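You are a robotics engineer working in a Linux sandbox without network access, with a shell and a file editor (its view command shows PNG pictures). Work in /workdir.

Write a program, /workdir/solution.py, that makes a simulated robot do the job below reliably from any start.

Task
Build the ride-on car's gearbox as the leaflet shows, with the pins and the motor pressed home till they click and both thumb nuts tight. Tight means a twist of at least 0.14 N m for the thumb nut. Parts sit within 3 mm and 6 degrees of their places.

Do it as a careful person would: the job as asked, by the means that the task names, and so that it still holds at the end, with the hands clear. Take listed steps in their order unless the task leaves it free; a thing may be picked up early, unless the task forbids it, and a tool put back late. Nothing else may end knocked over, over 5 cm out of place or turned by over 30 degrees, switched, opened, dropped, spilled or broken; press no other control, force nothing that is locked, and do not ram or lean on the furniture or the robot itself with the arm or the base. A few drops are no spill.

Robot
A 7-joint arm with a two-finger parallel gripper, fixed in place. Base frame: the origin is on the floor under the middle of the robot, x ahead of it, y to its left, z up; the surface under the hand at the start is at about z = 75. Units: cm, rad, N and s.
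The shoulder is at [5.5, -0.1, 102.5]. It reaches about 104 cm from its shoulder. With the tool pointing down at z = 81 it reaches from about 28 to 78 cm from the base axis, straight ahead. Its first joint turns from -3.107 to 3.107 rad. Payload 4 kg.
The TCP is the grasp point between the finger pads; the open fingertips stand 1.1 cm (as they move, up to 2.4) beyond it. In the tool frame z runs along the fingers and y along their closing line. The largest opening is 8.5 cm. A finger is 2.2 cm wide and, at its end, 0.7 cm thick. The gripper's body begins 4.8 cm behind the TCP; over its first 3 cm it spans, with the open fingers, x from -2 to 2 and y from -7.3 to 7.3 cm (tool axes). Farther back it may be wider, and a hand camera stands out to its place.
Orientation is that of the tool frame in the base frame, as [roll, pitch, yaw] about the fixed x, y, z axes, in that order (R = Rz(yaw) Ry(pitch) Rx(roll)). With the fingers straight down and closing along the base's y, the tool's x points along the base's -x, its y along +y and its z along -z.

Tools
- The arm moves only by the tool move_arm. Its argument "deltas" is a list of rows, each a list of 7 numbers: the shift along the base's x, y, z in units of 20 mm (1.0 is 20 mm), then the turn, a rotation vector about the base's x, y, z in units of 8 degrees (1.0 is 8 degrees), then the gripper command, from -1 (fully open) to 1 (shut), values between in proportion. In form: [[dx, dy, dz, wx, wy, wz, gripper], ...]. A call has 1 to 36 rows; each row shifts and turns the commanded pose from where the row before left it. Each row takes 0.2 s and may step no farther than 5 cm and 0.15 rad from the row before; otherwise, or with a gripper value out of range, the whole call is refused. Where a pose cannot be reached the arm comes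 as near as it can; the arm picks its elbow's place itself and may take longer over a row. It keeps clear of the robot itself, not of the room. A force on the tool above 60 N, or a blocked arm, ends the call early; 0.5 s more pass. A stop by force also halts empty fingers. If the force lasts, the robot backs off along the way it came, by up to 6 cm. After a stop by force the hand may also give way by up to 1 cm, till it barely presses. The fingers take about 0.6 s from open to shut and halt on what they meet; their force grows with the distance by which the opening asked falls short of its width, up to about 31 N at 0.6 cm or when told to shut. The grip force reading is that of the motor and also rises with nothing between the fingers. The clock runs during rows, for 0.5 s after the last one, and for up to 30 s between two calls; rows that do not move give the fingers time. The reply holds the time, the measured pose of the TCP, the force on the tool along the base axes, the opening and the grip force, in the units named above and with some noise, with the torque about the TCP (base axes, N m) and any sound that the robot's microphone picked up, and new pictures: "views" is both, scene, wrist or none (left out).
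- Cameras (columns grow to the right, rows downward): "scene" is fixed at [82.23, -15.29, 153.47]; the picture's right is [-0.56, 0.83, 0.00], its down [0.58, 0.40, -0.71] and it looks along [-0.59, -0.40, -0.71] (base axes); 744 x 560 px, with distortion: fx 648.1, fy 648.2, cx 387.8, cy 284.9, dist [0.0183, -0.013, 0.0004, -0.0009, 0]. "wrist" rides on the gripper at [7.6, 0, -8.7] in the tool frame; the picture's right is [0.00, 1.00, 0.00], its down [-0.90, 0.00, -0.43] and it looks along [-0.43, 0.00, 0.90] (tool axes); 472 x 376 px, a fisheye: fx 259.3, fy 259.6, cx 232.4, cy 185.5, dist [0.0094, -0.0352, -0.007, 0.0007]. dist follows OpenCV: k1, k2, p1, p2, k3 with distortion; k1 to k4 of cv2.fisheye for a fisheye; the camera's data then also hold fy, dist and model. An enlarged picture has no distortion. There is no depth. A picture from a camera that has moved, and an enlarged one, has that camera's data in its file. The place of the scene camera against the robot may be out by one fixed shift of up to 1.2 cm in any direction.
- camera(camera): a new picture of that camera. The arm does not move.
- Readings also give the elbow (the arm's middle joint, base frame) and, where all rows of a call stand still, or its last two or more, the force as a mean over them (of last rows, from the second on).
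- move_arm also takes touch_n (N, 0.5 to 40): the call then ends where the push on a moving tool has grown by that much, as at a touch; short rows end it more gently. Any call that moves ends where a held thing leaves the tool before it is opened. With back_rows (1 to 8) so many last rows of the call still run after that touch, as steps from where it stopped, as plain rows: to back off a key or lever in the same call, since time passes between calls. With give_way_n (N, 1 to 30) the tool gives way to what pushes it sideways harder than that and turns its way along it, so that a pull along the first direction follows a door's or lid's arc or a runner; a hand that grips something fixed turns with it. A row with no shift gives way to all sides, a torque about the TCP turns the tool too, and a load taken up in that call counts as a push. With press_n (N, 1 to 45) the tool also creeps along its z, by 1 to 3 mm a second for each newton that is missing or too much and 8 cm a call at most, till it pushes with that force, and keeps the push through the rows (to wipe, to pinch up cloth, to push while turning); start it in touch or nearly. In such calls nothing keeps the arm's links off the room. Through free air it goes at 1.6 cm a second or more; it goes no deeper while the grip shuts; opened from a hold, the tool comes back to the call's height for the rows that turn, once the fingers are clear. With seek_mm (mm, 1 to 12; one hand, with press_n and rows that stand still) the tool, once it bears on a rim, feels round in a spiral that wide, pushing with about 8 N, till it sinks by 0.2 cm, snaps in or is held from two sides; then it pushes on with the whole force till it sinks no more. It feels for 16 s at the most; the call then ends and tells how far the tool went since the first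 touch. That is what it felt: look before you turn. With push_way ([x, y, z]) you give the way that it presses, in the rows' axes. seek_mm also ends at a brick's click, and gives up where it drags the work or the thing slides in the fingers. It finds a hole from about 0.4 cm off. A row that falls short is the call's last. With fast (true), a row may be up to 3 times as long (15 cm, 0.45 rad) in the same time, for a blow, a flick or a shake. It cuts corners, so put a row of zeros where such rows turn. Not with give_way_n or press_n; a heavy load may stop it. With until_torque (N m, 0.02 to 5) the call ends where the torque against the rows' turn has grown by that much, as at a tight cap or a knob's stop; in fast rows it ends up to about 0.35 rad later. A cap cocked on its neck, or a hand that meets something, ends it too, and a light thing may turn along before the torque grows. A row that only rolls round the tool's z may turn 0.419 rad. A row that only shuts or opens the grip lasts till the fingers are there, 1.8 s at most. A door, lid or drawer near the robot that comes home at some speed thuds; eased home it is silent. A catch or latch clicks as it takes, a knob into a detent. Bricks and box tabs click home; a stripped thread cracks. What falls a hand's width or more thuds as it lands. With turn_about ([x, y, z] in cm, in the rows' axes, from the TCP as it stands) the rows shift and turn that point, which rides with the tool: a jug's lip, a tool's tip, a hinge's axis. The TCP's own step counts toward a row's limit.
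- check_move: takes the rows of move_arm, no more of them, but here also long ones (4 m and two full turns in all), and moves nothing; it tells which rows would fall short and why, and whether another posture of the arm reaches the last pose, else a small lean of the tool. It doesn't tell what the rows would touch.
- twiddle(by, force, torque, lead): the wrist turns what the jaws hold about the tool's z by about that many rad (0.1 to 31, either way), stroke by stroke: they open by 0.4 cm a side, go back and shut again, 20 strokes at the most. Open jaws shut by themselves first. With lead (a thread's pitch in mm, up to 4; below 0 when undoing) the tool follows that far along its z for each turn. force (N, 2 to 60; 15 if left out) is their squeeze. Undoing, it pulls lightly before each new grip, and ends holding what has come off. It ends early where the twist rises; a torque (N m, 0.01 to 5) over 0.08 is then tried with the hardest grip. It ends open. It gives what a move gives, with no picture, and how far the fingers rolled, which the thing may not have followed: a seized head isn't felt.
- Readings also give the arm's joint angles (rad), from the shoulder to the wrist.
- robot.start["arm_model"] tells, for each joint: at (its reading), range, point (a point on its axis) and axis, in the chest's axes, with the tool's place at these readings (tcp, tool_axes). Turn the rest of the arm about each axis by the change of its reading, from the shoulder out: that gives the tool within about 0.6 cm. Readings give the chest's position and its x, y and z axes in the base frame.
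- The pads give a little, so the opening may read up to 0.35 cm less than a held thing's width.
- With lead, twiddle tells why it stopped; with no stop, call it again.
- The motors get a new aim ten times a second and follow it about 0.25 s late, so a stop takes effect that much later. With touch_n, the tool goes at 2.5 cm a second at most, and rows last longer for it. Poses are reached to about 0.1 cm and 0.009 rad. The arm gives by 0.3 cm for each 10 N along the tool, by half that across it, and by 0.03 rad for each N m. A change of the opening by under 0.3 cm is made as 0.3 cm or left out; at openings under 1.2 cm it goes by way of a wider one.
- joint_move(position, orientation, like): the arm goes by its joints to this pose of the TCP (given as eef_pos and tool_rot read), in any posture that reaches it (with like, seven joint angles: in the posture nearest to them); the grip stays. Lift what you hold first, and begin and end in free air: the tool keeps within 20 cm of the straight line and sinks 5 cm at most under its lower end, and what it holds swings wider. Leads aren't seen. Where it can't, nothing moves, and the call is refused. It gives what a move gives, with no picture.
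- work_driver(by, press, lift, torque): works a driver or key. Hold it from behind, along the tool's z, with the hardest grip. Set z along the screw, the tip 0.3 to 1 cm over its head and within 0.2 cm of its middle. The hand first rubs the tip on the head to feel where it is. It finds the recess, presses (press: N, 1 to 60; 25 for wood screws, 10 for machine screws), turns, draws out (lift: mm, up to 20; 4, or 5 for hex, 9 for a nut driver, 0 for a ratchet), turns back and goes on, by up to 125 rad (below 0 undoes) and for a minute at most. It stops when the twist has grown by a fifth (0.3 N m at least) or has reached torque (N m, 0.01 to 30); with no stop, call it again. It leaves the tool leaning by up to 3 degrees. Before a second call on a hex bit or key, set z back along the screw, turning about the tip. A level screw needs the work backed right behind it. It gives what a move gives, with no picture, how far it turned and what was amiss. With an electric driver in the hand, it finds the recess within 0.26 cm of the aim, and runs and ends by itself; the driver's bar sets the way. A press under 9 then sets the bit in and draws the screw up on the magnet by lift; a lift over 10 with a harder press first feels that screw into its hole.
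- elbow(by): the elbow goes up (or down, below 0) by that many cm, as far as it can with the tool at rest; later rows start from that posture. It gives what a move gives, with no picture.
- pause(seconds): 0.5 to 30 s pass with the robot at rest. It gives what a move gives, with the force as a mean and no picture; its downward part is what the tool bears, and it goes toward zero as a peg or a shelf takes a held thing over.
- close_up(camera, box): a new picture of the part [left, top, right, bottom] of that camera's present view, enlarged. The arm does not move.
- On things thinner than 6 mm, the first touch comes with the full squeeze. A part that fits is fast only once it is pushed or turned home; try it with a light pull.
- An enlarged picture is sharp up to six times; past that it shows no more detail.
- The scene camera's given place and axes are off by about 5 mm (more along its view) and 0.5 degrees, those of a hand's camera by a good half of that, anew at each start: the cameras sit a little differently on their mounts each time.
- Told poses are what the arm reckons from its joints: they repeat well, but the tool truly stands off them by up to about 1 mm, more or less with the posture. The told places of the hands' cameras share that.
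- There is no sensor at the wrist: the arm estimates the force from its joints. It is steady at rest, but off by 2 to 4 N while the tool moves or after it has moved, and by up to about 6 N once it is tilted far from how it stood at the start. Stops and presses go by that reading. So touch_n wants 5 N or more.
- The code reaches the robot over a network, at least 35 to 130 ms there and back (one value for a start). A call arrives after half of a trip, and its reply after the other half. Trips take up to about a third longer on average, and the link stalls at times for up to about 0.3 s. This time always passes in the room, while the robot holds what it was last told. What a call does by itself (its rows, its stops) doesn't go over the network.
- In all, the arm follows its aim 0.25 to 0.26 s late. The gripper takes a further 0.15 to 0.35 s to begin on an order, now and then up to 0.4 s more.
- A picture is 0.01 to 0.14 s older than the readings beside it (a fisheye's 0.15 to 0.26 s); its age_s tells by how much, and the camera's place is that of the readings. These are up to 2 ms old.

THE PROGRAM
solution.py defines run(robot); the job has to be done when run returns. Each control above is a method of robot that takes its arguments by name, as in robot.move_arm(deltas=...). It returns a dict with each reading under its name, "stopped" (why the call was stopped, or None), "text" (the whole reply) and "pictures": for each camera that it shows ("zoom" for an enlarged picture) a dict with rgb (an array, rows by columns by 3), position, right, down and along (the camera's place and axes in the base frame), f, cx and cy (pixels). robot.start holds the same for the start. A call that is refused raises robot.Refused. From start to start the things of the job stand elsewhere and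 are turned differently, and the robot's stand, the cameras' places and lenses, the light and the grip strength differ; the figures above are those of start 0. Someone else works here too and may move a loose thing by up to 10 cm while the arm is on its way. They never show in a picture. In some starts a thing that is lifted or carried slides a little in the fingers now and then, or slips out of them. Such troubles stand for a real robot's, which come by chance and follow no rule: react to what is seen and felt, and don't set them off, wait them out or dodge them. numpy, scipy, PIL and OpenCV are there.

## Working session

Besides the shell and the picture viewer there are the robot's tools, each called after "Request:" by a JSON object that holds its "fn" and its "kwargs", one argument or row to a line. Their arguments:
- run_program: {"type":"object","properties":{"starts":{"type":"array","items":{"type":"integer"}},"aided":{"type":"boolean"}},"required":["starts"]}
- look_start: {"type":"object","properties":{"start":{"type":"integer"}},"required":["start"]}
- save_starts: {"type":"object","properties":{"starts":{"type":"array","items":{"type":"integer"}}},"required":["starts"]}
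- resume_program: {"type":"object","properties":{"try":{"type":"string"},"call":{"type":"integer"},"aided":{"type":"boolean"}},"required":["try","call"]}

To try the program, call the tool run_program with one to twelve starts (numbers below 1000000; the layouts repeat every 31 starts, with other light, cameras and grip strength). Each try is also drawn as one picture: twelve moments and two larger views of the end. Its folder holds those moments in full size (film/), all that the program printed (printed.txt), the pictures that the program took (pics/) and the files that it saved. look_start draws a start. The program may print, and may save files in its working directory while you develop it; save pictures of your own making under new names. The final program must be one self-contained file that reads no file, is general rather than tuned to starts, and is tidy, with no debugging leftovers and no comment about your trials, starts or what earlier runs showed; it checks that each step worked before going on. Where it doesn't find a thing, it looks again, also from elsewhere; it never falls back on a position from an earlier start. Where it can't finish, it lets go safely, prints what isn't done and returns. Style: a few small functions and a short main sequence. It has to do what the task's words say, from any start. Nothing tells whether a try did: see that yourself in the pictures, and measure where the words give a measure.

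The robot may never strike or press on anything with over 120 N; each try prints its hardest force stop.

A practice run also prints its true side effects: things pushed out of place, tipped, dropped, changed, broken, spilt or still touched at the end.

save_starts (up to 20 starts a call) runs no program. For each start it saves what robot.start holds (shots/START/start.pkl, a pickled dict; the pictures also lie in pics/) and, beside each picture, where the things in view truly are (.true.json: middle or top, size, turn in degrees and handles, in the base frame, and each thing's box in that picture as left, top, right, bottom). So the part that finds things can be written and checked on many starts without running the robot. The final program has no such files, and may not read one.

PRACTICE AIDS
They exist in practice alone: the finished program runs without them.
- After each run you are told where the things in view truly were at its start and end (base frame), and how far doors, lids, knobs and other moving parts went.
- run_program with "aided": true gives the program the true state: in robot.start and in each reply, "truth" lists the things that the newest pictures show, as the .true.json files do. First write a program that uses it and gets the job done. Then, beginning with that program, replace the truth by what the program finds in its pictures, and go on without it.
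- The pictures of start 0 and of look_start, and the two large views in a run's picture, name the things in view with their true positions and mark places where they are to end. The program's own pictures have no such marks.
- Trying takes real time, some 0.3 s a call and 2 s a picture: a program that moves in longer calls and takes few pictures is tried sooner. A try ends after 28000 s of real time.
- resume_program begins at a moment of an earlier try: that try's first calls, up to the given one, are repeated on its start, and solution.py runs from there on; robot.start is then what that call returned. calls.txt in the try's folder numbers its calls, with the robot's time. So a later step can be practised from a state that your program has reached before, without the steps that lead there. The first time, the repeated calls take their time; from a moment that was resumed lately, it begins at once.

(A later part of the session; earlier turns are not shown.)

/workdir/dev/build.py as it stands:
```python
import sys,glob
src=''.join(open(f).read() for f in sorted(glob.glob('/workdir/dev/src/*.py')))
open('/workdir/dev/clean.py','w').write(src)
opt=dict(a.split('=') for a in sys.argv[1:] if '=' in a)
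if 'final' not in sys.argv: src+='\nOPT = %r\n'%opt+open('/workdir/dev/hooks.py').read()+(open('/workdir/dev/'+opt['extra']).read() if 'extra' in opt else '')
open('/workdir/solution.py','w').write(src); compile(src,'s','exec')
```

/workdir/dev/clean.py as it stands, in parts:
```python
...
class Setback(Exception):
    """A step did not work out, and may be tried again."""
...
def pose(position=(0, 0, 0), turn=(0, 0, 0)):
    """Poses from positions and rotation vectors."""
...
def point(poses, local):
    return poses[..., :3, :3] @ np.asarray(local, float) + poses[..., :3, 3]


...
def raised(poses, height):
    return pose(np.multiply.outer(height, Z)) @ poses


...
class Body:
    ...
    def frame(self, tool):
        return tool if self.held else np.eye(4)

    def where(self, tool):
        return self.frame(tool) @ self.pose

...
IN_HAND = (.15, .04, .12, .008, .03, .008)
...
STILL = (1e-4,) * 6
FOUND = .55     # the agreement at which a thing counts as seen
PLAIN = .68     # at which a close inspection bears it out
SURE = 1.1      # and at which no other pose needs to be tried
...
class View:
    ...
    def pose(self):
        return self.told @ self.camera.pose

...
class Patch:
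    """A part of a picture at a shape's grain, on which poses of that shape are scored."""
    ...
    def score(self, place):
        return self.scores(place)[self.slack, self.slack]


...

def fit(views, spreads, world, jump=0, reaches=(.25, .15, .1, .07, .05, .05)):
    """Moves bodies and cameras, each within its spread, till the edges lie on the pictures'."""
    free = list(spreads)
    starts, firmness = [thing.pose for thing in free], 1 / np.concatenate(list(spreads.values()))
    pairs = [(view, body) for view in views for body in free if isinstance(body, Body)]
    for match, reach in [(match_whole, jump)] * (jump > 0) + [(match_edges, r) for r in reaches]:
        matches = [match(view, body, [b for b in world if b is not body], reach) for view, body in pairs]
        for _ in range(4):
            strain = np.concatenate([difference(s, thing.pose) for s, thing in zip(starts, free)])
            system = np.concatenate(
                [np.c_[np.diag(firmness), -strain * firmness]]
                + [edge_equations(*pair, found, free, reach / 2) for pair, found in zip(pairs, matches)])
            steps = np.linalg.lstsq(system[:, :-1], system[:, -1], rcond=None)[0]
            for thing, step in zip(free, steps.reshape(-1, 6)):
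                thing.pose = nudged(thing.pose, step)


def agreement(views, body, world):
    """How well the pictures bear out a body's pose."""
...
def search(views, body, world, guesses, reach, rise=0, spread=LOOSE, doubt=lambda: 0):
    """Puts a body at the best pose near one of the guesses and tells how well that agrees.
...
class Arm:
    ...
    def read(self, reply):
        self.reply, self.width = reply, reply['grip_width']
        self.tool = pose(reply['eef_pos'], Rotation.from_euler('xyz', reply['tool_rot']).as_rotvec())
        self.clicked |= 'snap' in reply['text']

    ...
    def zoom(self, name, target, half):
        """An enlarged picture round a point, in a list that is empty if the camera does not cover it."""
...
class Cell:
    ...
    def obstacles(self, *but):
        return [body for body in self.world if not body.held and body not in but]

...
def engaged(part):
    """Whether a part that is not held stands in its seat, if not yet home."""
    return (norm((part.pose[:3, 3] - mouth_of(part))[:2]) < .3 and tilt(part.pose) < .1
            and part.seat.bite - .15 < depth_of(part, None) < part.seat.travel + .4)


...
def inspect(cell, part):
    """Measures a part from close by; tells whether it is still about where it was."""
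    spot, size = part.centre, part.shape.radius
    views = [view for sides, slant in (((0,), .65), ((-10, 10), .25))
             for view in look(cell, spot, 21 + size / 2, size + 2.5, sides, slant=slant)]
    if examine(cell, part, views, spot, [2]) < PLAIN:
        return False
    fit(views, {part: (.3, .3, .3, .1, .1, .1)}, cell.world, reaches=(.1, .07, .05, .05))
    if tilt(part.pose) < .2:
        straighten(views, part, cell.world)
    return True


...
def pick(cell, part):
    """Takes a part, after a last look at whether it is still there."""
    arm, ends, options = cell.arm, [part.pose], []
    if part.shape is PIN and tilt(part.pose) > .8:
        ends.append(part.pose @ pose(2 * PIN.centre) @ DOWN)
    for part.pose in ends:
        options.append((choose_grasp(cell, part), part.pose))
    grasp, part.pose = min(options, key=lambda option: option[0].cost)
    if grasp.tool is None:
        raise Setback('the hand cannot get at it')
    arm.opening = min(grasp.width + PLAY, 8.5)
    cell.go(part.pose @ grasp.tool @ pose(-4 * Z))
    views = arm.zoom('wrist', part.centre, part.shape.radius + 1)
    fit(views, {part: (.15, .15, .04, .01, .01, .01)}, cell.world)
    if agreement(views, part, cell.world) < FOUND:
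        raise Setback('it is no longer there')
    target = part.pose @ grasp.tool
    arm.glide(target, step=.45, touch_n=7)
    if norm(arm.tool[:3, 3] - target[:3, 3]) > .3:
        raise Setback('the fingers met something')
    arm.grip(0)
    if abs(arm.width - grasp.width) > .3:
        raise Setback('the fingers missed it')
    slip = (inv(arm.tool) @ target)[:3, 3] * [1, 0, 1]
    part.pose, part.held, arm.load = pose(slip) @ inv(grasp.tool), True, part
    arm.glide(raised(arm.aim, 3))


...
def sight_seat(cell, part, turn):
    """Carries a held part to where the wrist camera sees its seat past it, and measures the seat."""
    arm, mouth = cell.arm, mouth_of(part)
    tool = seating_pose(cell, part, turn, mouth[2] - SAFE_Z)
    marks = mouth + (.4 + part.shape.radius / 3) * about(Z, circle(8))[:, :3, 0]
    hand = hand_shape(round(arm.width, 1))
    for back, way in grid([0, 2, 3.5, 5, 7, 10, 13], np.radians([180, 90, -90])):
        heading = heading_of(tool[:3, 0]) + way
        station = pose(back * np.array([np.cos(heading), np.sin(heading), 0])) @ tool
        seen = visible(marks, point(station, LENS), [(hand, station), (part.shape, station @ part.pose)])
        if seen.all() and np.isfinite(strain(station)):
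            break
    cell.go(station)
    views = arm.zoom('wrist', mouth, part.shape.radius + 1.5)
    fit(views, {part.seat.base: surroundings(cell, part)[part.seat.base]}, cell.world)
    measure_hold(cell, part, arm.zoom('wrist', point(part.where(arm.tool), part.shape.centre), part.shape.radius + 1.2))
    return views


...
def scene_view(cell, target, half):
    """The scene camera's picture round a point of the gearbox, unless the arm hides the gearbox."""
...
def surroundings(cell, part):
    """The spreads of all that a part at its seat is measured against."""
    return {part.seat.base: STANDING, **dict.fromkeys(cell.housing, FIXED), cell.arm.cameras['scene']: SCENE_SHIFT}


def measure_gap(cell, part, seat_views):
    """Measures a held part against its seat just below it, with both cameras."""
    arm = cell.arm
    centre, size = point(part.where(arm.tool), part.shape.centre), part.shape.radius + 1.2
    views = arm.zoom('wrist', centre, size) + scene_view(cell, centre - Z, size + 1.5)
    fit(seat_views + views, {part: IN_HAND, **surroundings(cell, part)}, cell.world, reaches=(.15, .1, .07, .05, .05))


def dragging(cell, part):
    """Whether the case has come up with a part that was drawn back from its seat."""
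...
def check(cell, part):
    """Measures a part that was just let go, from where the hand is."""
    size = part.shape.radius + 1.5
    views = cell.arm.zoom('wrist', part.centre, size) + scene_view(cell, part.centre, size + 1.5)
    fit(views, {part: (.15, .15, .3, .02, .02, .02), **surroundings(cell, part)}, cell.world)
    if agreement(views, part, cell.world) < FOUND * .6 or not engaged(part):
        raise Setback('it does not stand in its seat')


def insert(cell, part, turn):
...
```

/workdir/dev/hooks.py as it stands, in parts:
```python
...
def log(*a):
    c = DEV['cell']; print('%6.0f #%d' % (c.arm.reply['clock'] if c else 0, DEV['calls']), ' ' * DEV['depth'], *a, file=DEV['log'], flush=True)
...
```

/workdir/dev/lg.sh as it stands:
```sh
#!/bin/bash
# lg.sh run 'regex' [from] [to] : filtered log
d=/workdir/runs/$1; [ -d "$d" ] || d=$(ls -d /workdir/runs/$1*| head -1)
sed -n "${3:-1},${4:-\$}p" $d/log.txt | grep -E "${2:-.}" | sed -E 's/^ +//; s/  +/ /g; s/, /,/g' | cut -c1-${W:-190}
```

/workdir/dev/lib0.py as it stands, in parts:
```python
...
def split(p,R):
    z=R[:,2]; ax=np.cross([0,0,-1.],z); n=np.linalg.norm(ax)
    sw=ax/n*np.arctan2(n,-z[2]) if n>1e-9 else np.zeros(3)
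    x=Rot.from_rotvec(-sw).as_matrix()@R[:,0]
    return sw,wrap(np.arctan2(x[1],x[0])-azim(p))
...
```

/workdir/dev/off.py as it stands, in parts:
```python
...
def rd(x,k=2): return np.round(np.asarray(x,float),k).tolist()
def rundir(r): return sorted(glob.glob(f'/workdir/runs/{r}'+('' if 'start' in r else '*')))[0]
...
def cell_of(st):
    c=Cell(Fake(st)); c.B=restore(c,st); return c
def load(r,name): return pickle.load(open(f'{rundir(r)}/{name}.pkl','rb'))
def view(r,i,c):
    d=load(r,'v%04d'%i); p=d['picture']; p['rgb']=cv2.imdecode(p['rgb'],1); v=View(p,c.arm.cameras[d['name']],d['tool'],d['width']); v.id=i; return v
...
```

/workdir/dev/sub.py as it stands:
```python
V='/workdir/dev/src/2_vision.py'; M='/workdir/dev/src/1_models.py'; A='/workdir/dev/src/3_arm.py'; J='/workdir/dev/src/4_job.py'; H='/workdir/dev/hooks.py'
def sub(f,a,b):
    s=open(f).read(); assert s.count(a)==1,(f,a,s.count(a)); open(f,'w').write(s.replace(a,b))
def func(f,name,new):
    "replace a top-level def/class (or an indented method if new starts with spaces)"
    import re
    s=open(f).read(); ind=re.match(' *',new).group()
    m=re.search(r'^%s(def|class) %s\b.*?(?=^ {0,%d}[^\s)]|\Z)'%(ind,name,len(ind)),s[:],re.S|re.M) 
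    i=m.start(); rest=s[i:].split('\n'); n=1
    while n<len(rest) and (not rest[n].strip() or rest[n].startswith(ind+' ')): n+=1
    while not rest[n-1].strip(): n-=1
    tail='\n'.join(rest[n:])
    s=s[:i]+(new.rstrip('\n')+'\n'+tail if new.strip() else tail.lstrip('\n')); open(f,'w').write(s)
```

```bash
cd /workdir/dev; python3 - <<'E'
import sys; sys.path.insert(0,'/workdir/dev')
from sub import *
sub(J,'''    measure_hold(cell, part, arm.zoom('wrist', point(part.where(arm.tool), part.shape.centre), part.shape.radius + 1.2))
''','''    measure_hold(cell, part)
''')
func(J,'measure_hold','''def follow_slide(cell, part, views, slides):
    """Finds by which of these distances a held part has slid down between the pads."""
    place, others = part.where(cell.arm.tool), cell.obstacles()
    patches = [Patch(view, part.shape, point(place, part.shape.centre), 1.5, others) for view in views]
    scores = [np.mean([patch.score(raised(place, -slide)) for patch in patches]) for slide in slides]
    slide = slides[np.argmax(scores - .4 * np.minimum(abs(slides), .3))]
    part.pose = inv(cell.arm.tool) @ raised(place, -slide)


def measure_hold(cell, part):
    """Measures how a part sits in the fingers."""
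    views = cell.arm.zoom('wrist', point(part.where(cell.arm.tool), part.shape.centre), part.shape.radius + 1.2)
    fit(views, {part: np.multiply(IN_HAND, (.01, 1, .01, 1, .01, 1))}, cell.world, reaches=FINE[:2])
    follow_slide(cell, part, views, np.arange(-.14, 1.5, .07))
    fit(views, {part: IN_HAND}, cell.world, reaches=FINE)
''')
func(J,'measure_gap','''def measure_gap(cell, part, seat_views):
    """Measures a held part against its seat just below it, with both cameras."""
    arm, spreads = cell.arm, {part: IN_HAND, **surroundings(cell, part)}
    centre, size = point(part.where(arm.tool), part.shape.centre), part.shape.radius + 1.2
    views = arm.zoom('wrist', centre, size) + scene_view(cell, centre - Z, size + 1.5)
    fit(seat_views + views, spreads, cell.world, reaches=FINE[:2])
    follow_slide(cell, part, views, np.arange(-1.4, part.seat.hover, .07))
    fit(seat_views + views, spreads, cell.world, reaches=FINE)
''')
sub(V,'''FOUND = .55     # the agreement at which a thing counts as seen
PLAIN''','''FINE = (.15, .1, .07, .05, .05)     # how far edges are looked for, round by round
FAINT = .33     # the agreement at which a thing counts as still there
FOUND = .55     # at which it counts as found
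PLAIN''')
sub(V,'reaches=(.25, .15, .1, .07, .05, .05)):','reaches=(.25, *FINE)):')
sub(J,'''cell.world, reaches=(.1, .07, .05, .05))''','''cell.world, reaches=FINE[1:])''')
sub(J,'''    if agreement(views, part, cell.world) < FOUND:
        raise Setback('it is no longer there')''','''    if agreement(views, part, cell.world) < FAINT:
        raise Setback('it is no longer there')''')
sub(J,'< FOUND * .6 or','< FAINT or')
E
grep -n 'FINE\|FAINT' src/*.py | cut -c1-140; cd ..; W=190 dev/lg.sh 024_start62 'fit|lower|gap|drag|pick|!|check' | awk '{n=substr($2,2)+0} n>=45 && n<=84'; grep -E '#(5[0-9]|6[0-7]) ' runs/024_start62/raw.txt | cut -c1-120
```

```text
src/2_vision.py:12:FINE = (.15, .1, .07, .05, .05)     # how far edges are looked for, round by round
src/2_vision.py:13:FAINT = .33     # the agreement at which a thing counts as still there
src/2_vision.py:213:def fit(views, spreads, world, jump=0, reaches=(.25, *FINE)):
src/4_job.py:250:    fit(views, {part: (.3, .3, .3, .1, .1, .1)}, cell.world, reaches=FINE[1:])
src/4_job.py:375:    if agreement(views, part, cell.world) < FAINT:
src/4_job.py:463:    fit(views, {part: np.multiply(IN_HAND, (.01, 1, .01, 1, .01, 1))}, cell.world, reaches=FINE[:2])
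src/4_job.py:465:    fit(views, {part: IN_HAND}, cell.world, reaches=FINE)
src/4_job.py:489:    fit(seat_views + views, spreads, cell.world, reaches=FINE[:2])
src/4_job.py:491:    fit(seat_views + views, spreads, cell.world, reaches=FINE)
src/4_job.py:555:    if agreement(views, part, cell.world) < FAINT or not engaged(part):
135 #45 fit31 [45] case d[-0.0,0.0,-0.0] r0.0 a[1.2] | scene d[-0.05,-0.01,-0.0] r0.0
135 #45 fit32 [41,44,45] pin 1 d[-0.05,0.01,-0.03] r0.7 a[0.6,0.86,1.24] | case d[-0.0,-0.0,0.02] r0.0 a[0.59,0.59,1.2] | scene d[-0.0,-0.02,-0.0] r0.0
135 #45 measure_gap hand [-0.0,0.0,5.82] ax [0.002,0.001,-1.0] ERR@45 [0.0,0.0,-0.1] tilt 0/0 
145 #54 lower 0.17 of 0.30 off [0.06,-0.13] lag 0.77 F [-3.1,-0.4,11.4] 
147 #57 fit33 [56,57] case d[0.02,-0.01,0.33] r1.1 a[0.97,1.34]
147 #57 dragging True 
157 #65 lower 1.28 of 1.20 off [0.13,-0.29] lag 0.92 F [-1.0,0.0,12.4] 
162 #70 fit34 [70] case d[-0.0,0.0,-0.0] r0.0 a[1.27] | scene d[-0.03,-0.0,-0.0] r0.0
162 #70 fit35 [69,70] pin 1 d[-0.09,0.13,0.02] r1.0 a[1.37,1.4] | case d[-0.07,0.03,0.0] r0.1 a[0.63,1.27] | scene d[0.06,-0.03,-0.0] r0.0
162 #70 check [-4.7,-0.01,0.33] t0.6 y102.8 left 0.03 off [0.0,0.01] ERR@70 [-0.1,0.0,-0.5] tilt 1/0 
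174 #80 ! heard: snap
178 #83 fit36 [83] case d[0.0,-0.0,-0.0] r0.0 a[1.34] | scene d[0.02,0.0,-0.0] r0.0
178 #83 fit37 [82,83] pin 1 d[0.01,-0.01,-0.05] r0.3 a[1.48,1.43] | case d[0.01,-0.02,0.02] r0.0 a[0.65,1.33] | scene d[-0.02,-0.01,-0.0] r0.0
178 #83 check [-4.7,-0.02,0.24] t0.9 y108.2 left -0.06 off [-0.0,0.02] ERR@83 [-0.1,-0.0,-0.0] tilt 1/1 
   141 #50 move_arm 3 [36.59, -55.49, 83.65] F [-2.1, -0.7, 1.1] w 0.49 q [-1.1, 1.0, -0.2, 1.0, 0.2, 1.2, -0.3] []
   142 #51 move_arm 3 [36.6, -55.51, 83.44] F [-3.7, 0.5, 7.2] w 0.49 q [-1.2, 1.0, -0.2, 1.0, 0.2, 1.2, -0.3] []
   143 #52 move_arm 3 [36.61, -55.54, 83.37] F [-3.0, -0.3, 9.2] w 0.49 q [-1.2, 1.0, -0.2, 1.0, 0.2, 1.2, -0.3] []
   144 #53 move_arm 3 [36.61, -55.55, 83.34] F [-3.2, 0.3, 10.6] w 0.49 q [-1.2, 1.0, -0.2, 1.0, 0.2, 1.2, -0.3] []
   145 #54 move_arm 3 [36.62, -55.58, 83.29] F [-3.1, -0.4, 11.4] w 0.49 q [-1.2, 1.0, -0.2, 1.0, 0.2, 1.2, -0.3] []
   147 #55 move_arm 8 [36.58, -55.46, 83.75] F [-1.4, 0.3, -3.3] w 0.49 q [-1.2, 1.0, -0.2, 1.0, 0.2, 1.2, -0.3] []
   149 #58 move_arm 4 [36.62, -55.51, 83.3] F [-1.4, 0.9, 0.6] w 0.49 q [-1.2, 1.0, -0.2, 1.0, 0.2, 1.2, -0.3] []
   150 #59 move_arm 3 [36.63, -55.55, 83.3] F [-2.4, 2.7, 7.9] w 0.49 q [-1.2, 1.0, -0.2, 1.0, 0.2, 1.2, -0.3] []
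   152 #60 move_arm 3 [36.67, -55.7, 83.11] F [-2.2, 1.0, 12.5] w 0.49 q [-1.2, 1.0, -0.2, 1.0, 0.2, 1.2, -0.3] []
   153 #61 move_arm 3 [36.68, -55.7, 82.87] F [-1.7, 0.4, 11.8] w 0.49 q [-1.2, 1.0, -0.2, 1.0, 0.2, 1.1, -0.3] []
   154 #62 move_arm 3 [36.68, -55.71, 82.71] F [-0.9, 0.4, 12.0] w 0.49 q [-1.2, 1.0, -0.2, 1.0, 0.2, 1.1, -0.3] []
   155 #63 move_arm 3 [36.66, -55.69, 82.5] F [-1.1, 0.2, 12.0] w 0.49 q [-1.2, 1.0, -0.2, 1.0, 0.2, 1.1, -0.3] []
   156 #64 move_arm 3 [36.66, -55.71, 82.36] F [-1.3, 0.2, 12.2] w 0.49 q [-1.2, 1.0, -0.2, 1.0, 0.2, 1.1, -0.3] []
   157 #65 move_arm 3 [36.67, -55.71, 82.18] F [-1.0, 0.0, 12.4] w 0.49 q [-1.2, 1.0, -0.2, 1.0, 0.2, 1.1, -0.3] []
   158 #66 move_arm 2 [36.59, -55.55, 82.03] F [1.2, -3.1, -0.6] w 0.49 q [-1.2, 1.0, -0.2, 1.0, 0.2, 1.1, -0.3] []
   160 #67 move_arm 3 [36.54, -55.47, 82.13] F [0.6, 0.6, 0.1] w 1.28 q [-1.1, 1.0, -0.2, 1.0, 0.2, 1.2, -0.3] []
```

```bash
cd /workdir/dev; python3 - <<'E'
import sys; sys.path.insert(0,'/workdir/dev')
from sub import *
sub(J,'''    """Finds by which of these distances a held part has slid down between the pads."""''','''    """Finds by which of these distances a part sits lower than thought; it may slide between the pads."""''')
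sub(J,'''    part.pose = inv(cell.arm.tool) @ raised(place, -slide)''','''    part.pose = inv(part.frame(cell.arm.tool)) @ raised(place, -slide)''')
E
cat > b_chk.py <<'E'
from off import *
import re
from multiprocessing import Pool
def job(r):
    L=open(rundir(r)+'/log.txt').read().split('\n'); out=[]
    for i,l in enumerate(L):
        m=re.search(r' check .*ERR@\d+ (\[.*?\])',l)
        if m:
            f=load(r,'f%03d'%int(re.search(r'fit(\d+)',L[i-1]).group(1))); c=cell_of(f['after']); p=c.B[list(f['spreads'])[0]]
            T=p.centre-eval(m.group(1)); res=[np.array(eval(m.group(1)))]; V=[view(r,k,c) for k in f['views']]; old=p.pose
            follow_slide(c,p,V,np.arange(-1.4,.7,.07)); d=p.pose[2,3]-old[2,3]
            if abs(d)>.1: fit(V, {p: (.15, .15, .3, .02, .02, .02), **surroundings(c, p)}, c.world)
            res.append(p.centre-T)
            if np.abs(res).max()>.24 or abs(d)>.1: out.append('%s #%s %s %d %s'%(r,l.split('#')[1][:4],p.name,len(V),[rd(x) for x in res]))
    print('\n'.join(out) or r,flush=True)
if __name__=='__main__': Pool(2).map(job,[os.path.basename(d) for d in sorted(glob.glob('/workdir/runs/'+sys.argv[1]+'*'))],1)
E
time OMP_NUM_THREADS=1 python3 b_chk.py '02[24]' | grep '#' | cut -c1-170
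```

```text
022_start31 #66   pin 1 2 [[-0.0, 0.0, -0.2], [-0.02, 0.02, -0.19]]
022_start31 #185  pin 4 2 [[-0.0, -0.1, -0.2], [0.04, -0.1, -0.02]]
022_start39 #187  pin 4 2 [[-0.0, -0.1, -0.3], [-0.0, -0.08, -0.06]]
022_start42 #108  pin 2 2 [[0.1, 0.0, -0.9], [0.11, -0.0, -0.1]]
022_start46 #70   pin 1 2 [[-0.1, -0.0, -0.3], [-0.1, 0.01, -0.31]]
022_start47 #66   pin 1 2 [[0.1, 0.0, -0.1], [0.1, 0.0, -0.1]]
024_start32 #64   pin 1 2 [[0.0, 0.1, -0.1], [-0.06, 0.1, -0.23]]
024_start32 #95   pin 2 2 [[-0.1, 0.1, -0.5], [-0.1, 0.1, -0.5]]
024_start32 #158  pin 3 2 [[-0.0, 0.1, -0.2], [-0.0, 0.1, -0.02]]
024_start36 #443  cover 2 [[-0.0, 0.0, 0.5], [0.02, 0.01, 0.0]]
024_start35 #67   pin 1 2 [[-0.0, -0.1, -0.4], [-0.01, -0.1, -0.56]]
024_start35 #140  pin 3 2 [[-0.1, -0.0, -0.4], [-0.11, 0.04, -0.2]]
024_start35 #187  pin 4 2 [[-0.0, -0.1, -0.3], [-0.0, -0.09, -0.05]]
024_start44 #101  pin 2 2 [[0.1, 0.0, -0.5], [0.1, 0.01, -0.53]]
024_start45 #117  pin 2 2 [[0.1, -0.1, -0.0], [0.1, -0.1, -0.0]]
024_start50 #91   pin 2 2 [[0.1, 0.0, 0.0], [0.1, 0.0, 0.0]]
024_start62 #70   pin 1 2 [[-0.1, 0.0, -0.5], [-0.1, -0.0, -0.03]]
024_start62 #186  pin 4 2 [[-0.1, -0.0, -0.3], [-0.09, 0.01, -0.01]]
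real	1m3.978s
user	2m4.910s
sys	0m0.945s
```

```bash
cd /workdir/dev; python3 - <<'E'
import sys; sys.path.insert(0,'/workdir/dev')
from sub import *
func(J,'check','''def check(cell, part):
    """Measures a part that was just let go, from where the hand is."""
    size, spreads = part.shape.radius + 1.5, {part: (.15, .15, .3, .02, .02, .02), **surroundings(cell, part)}
    views = cell.arm.zoom('wrist', part.centre, size) + scene_view(cell, part.centre, size + 1.5)
    fit(views, spreads, cell.world)
    follow_slide(cell, part, views, np.arange(-1.4, .7, .07))
    fit(views, spreads, cell.world, reaches=FINE)
    if agreement(views, part, cell.world) < FAINT or not engaged(part):
        raise Setback('it does not stand in its seat')
''')
E
cd ..; for r in 64 44 45; do W=150 dev/lg.sh 024_start$r 'pick|inspect|!|choose|set_down' | grep -A3 'left the tool' | grep -v snap; echo; done; python3 dev/build.py 'drop=gear|nut|cover|motor' p=0.35 clock=3600
```

```text
246 #112 ! stopped in row 15: the held thing left the tool; the commanded pose is now the measured one
270 #122 inspect False pin 3 [-9.27,1.9,2.09] t85.8 y-89.5 ERR@122 [2.7,3.6,-0.6] tilt 86/0 
314 #128 inspect False pin 3 [-20.25,-4.95,0.51] t90.0 y176.1 ERR@128 [-1.4,-3.5,-2.1] tilt 90/0 
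374 #142 inspect True pin 3 [-13.54,1.91,0.21] t90.1 y-111.2 ERR@142 [-0.1,0.0,0.0] tilt 90/90 
--
587 #260 ! stopped in row 6: the held thing left the tool; the commanded pose is now the measured one
588 #260 pick SETBACK it slipped out of the fingers
612 #270 inspect True blue gear [15.28,-15.76,-1.32] t10.9 y-88.3 ERR@270 [-0.0,-0.0,-0.0] tilt 11/10 
612 #270 choose_grasp blue gear cost 1.47 lean 0 slant 11 w 1.3 at [0.0,-0.0,4.29] twist -17 

272 #125 ! stopped in row 6: the held thing left the tool; the commanded pose is now the measured one
274 #125 pick SETBACK it slipped out of the fingers
294 #135 inspect True pin 3 [-23.0,-6.17,-0.15] t0.1 y115.8 ERR@135 [0.2,0.1,-0.1] tilt 0/0 
294 #135 choose_grasp pin 3 cost 0.68 lean 6 slant 6 w 0.5 at [0.16,-0.04,5.93] twist 34 (5s)

135 #41 ! stopped in row 15: the held thing left the tool; the commanded pose is now the measured one
159 #51 inspect True pin 1 [-10.03,-2.87,-0.11] t0.1 y-156.1 ERR@51 [0.0,-0.0,-0.1] tilt 0/0 
159 #51 choose_grasp pin 1 cost 0.31 lean 0 slant 0 w 0.5 at [0.0,0.0,5.89] twist -25 (4s)
200 #56 pick w 0.47 hand [-0.06,-0.0,5.82] ax [-0.0,0.0,-1.0] 
--
718 #358 ! stopped in row 5: the held thing left the tool; the commanded pose is now the measured one
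719 #358 pick SETBACK it slipped out of the fingers
742 #368 inspect True cover [-15.25,14.83,-0.67] t5.7 y174.0 ERR@368 [0.0,-0.0,-0.4] tilt 6/15 
742 #368 choose_grasp cover cost 3.65 lean 24 slant 24 w 1.2 at [-0.62,0.0,6.47] twist 58 
```

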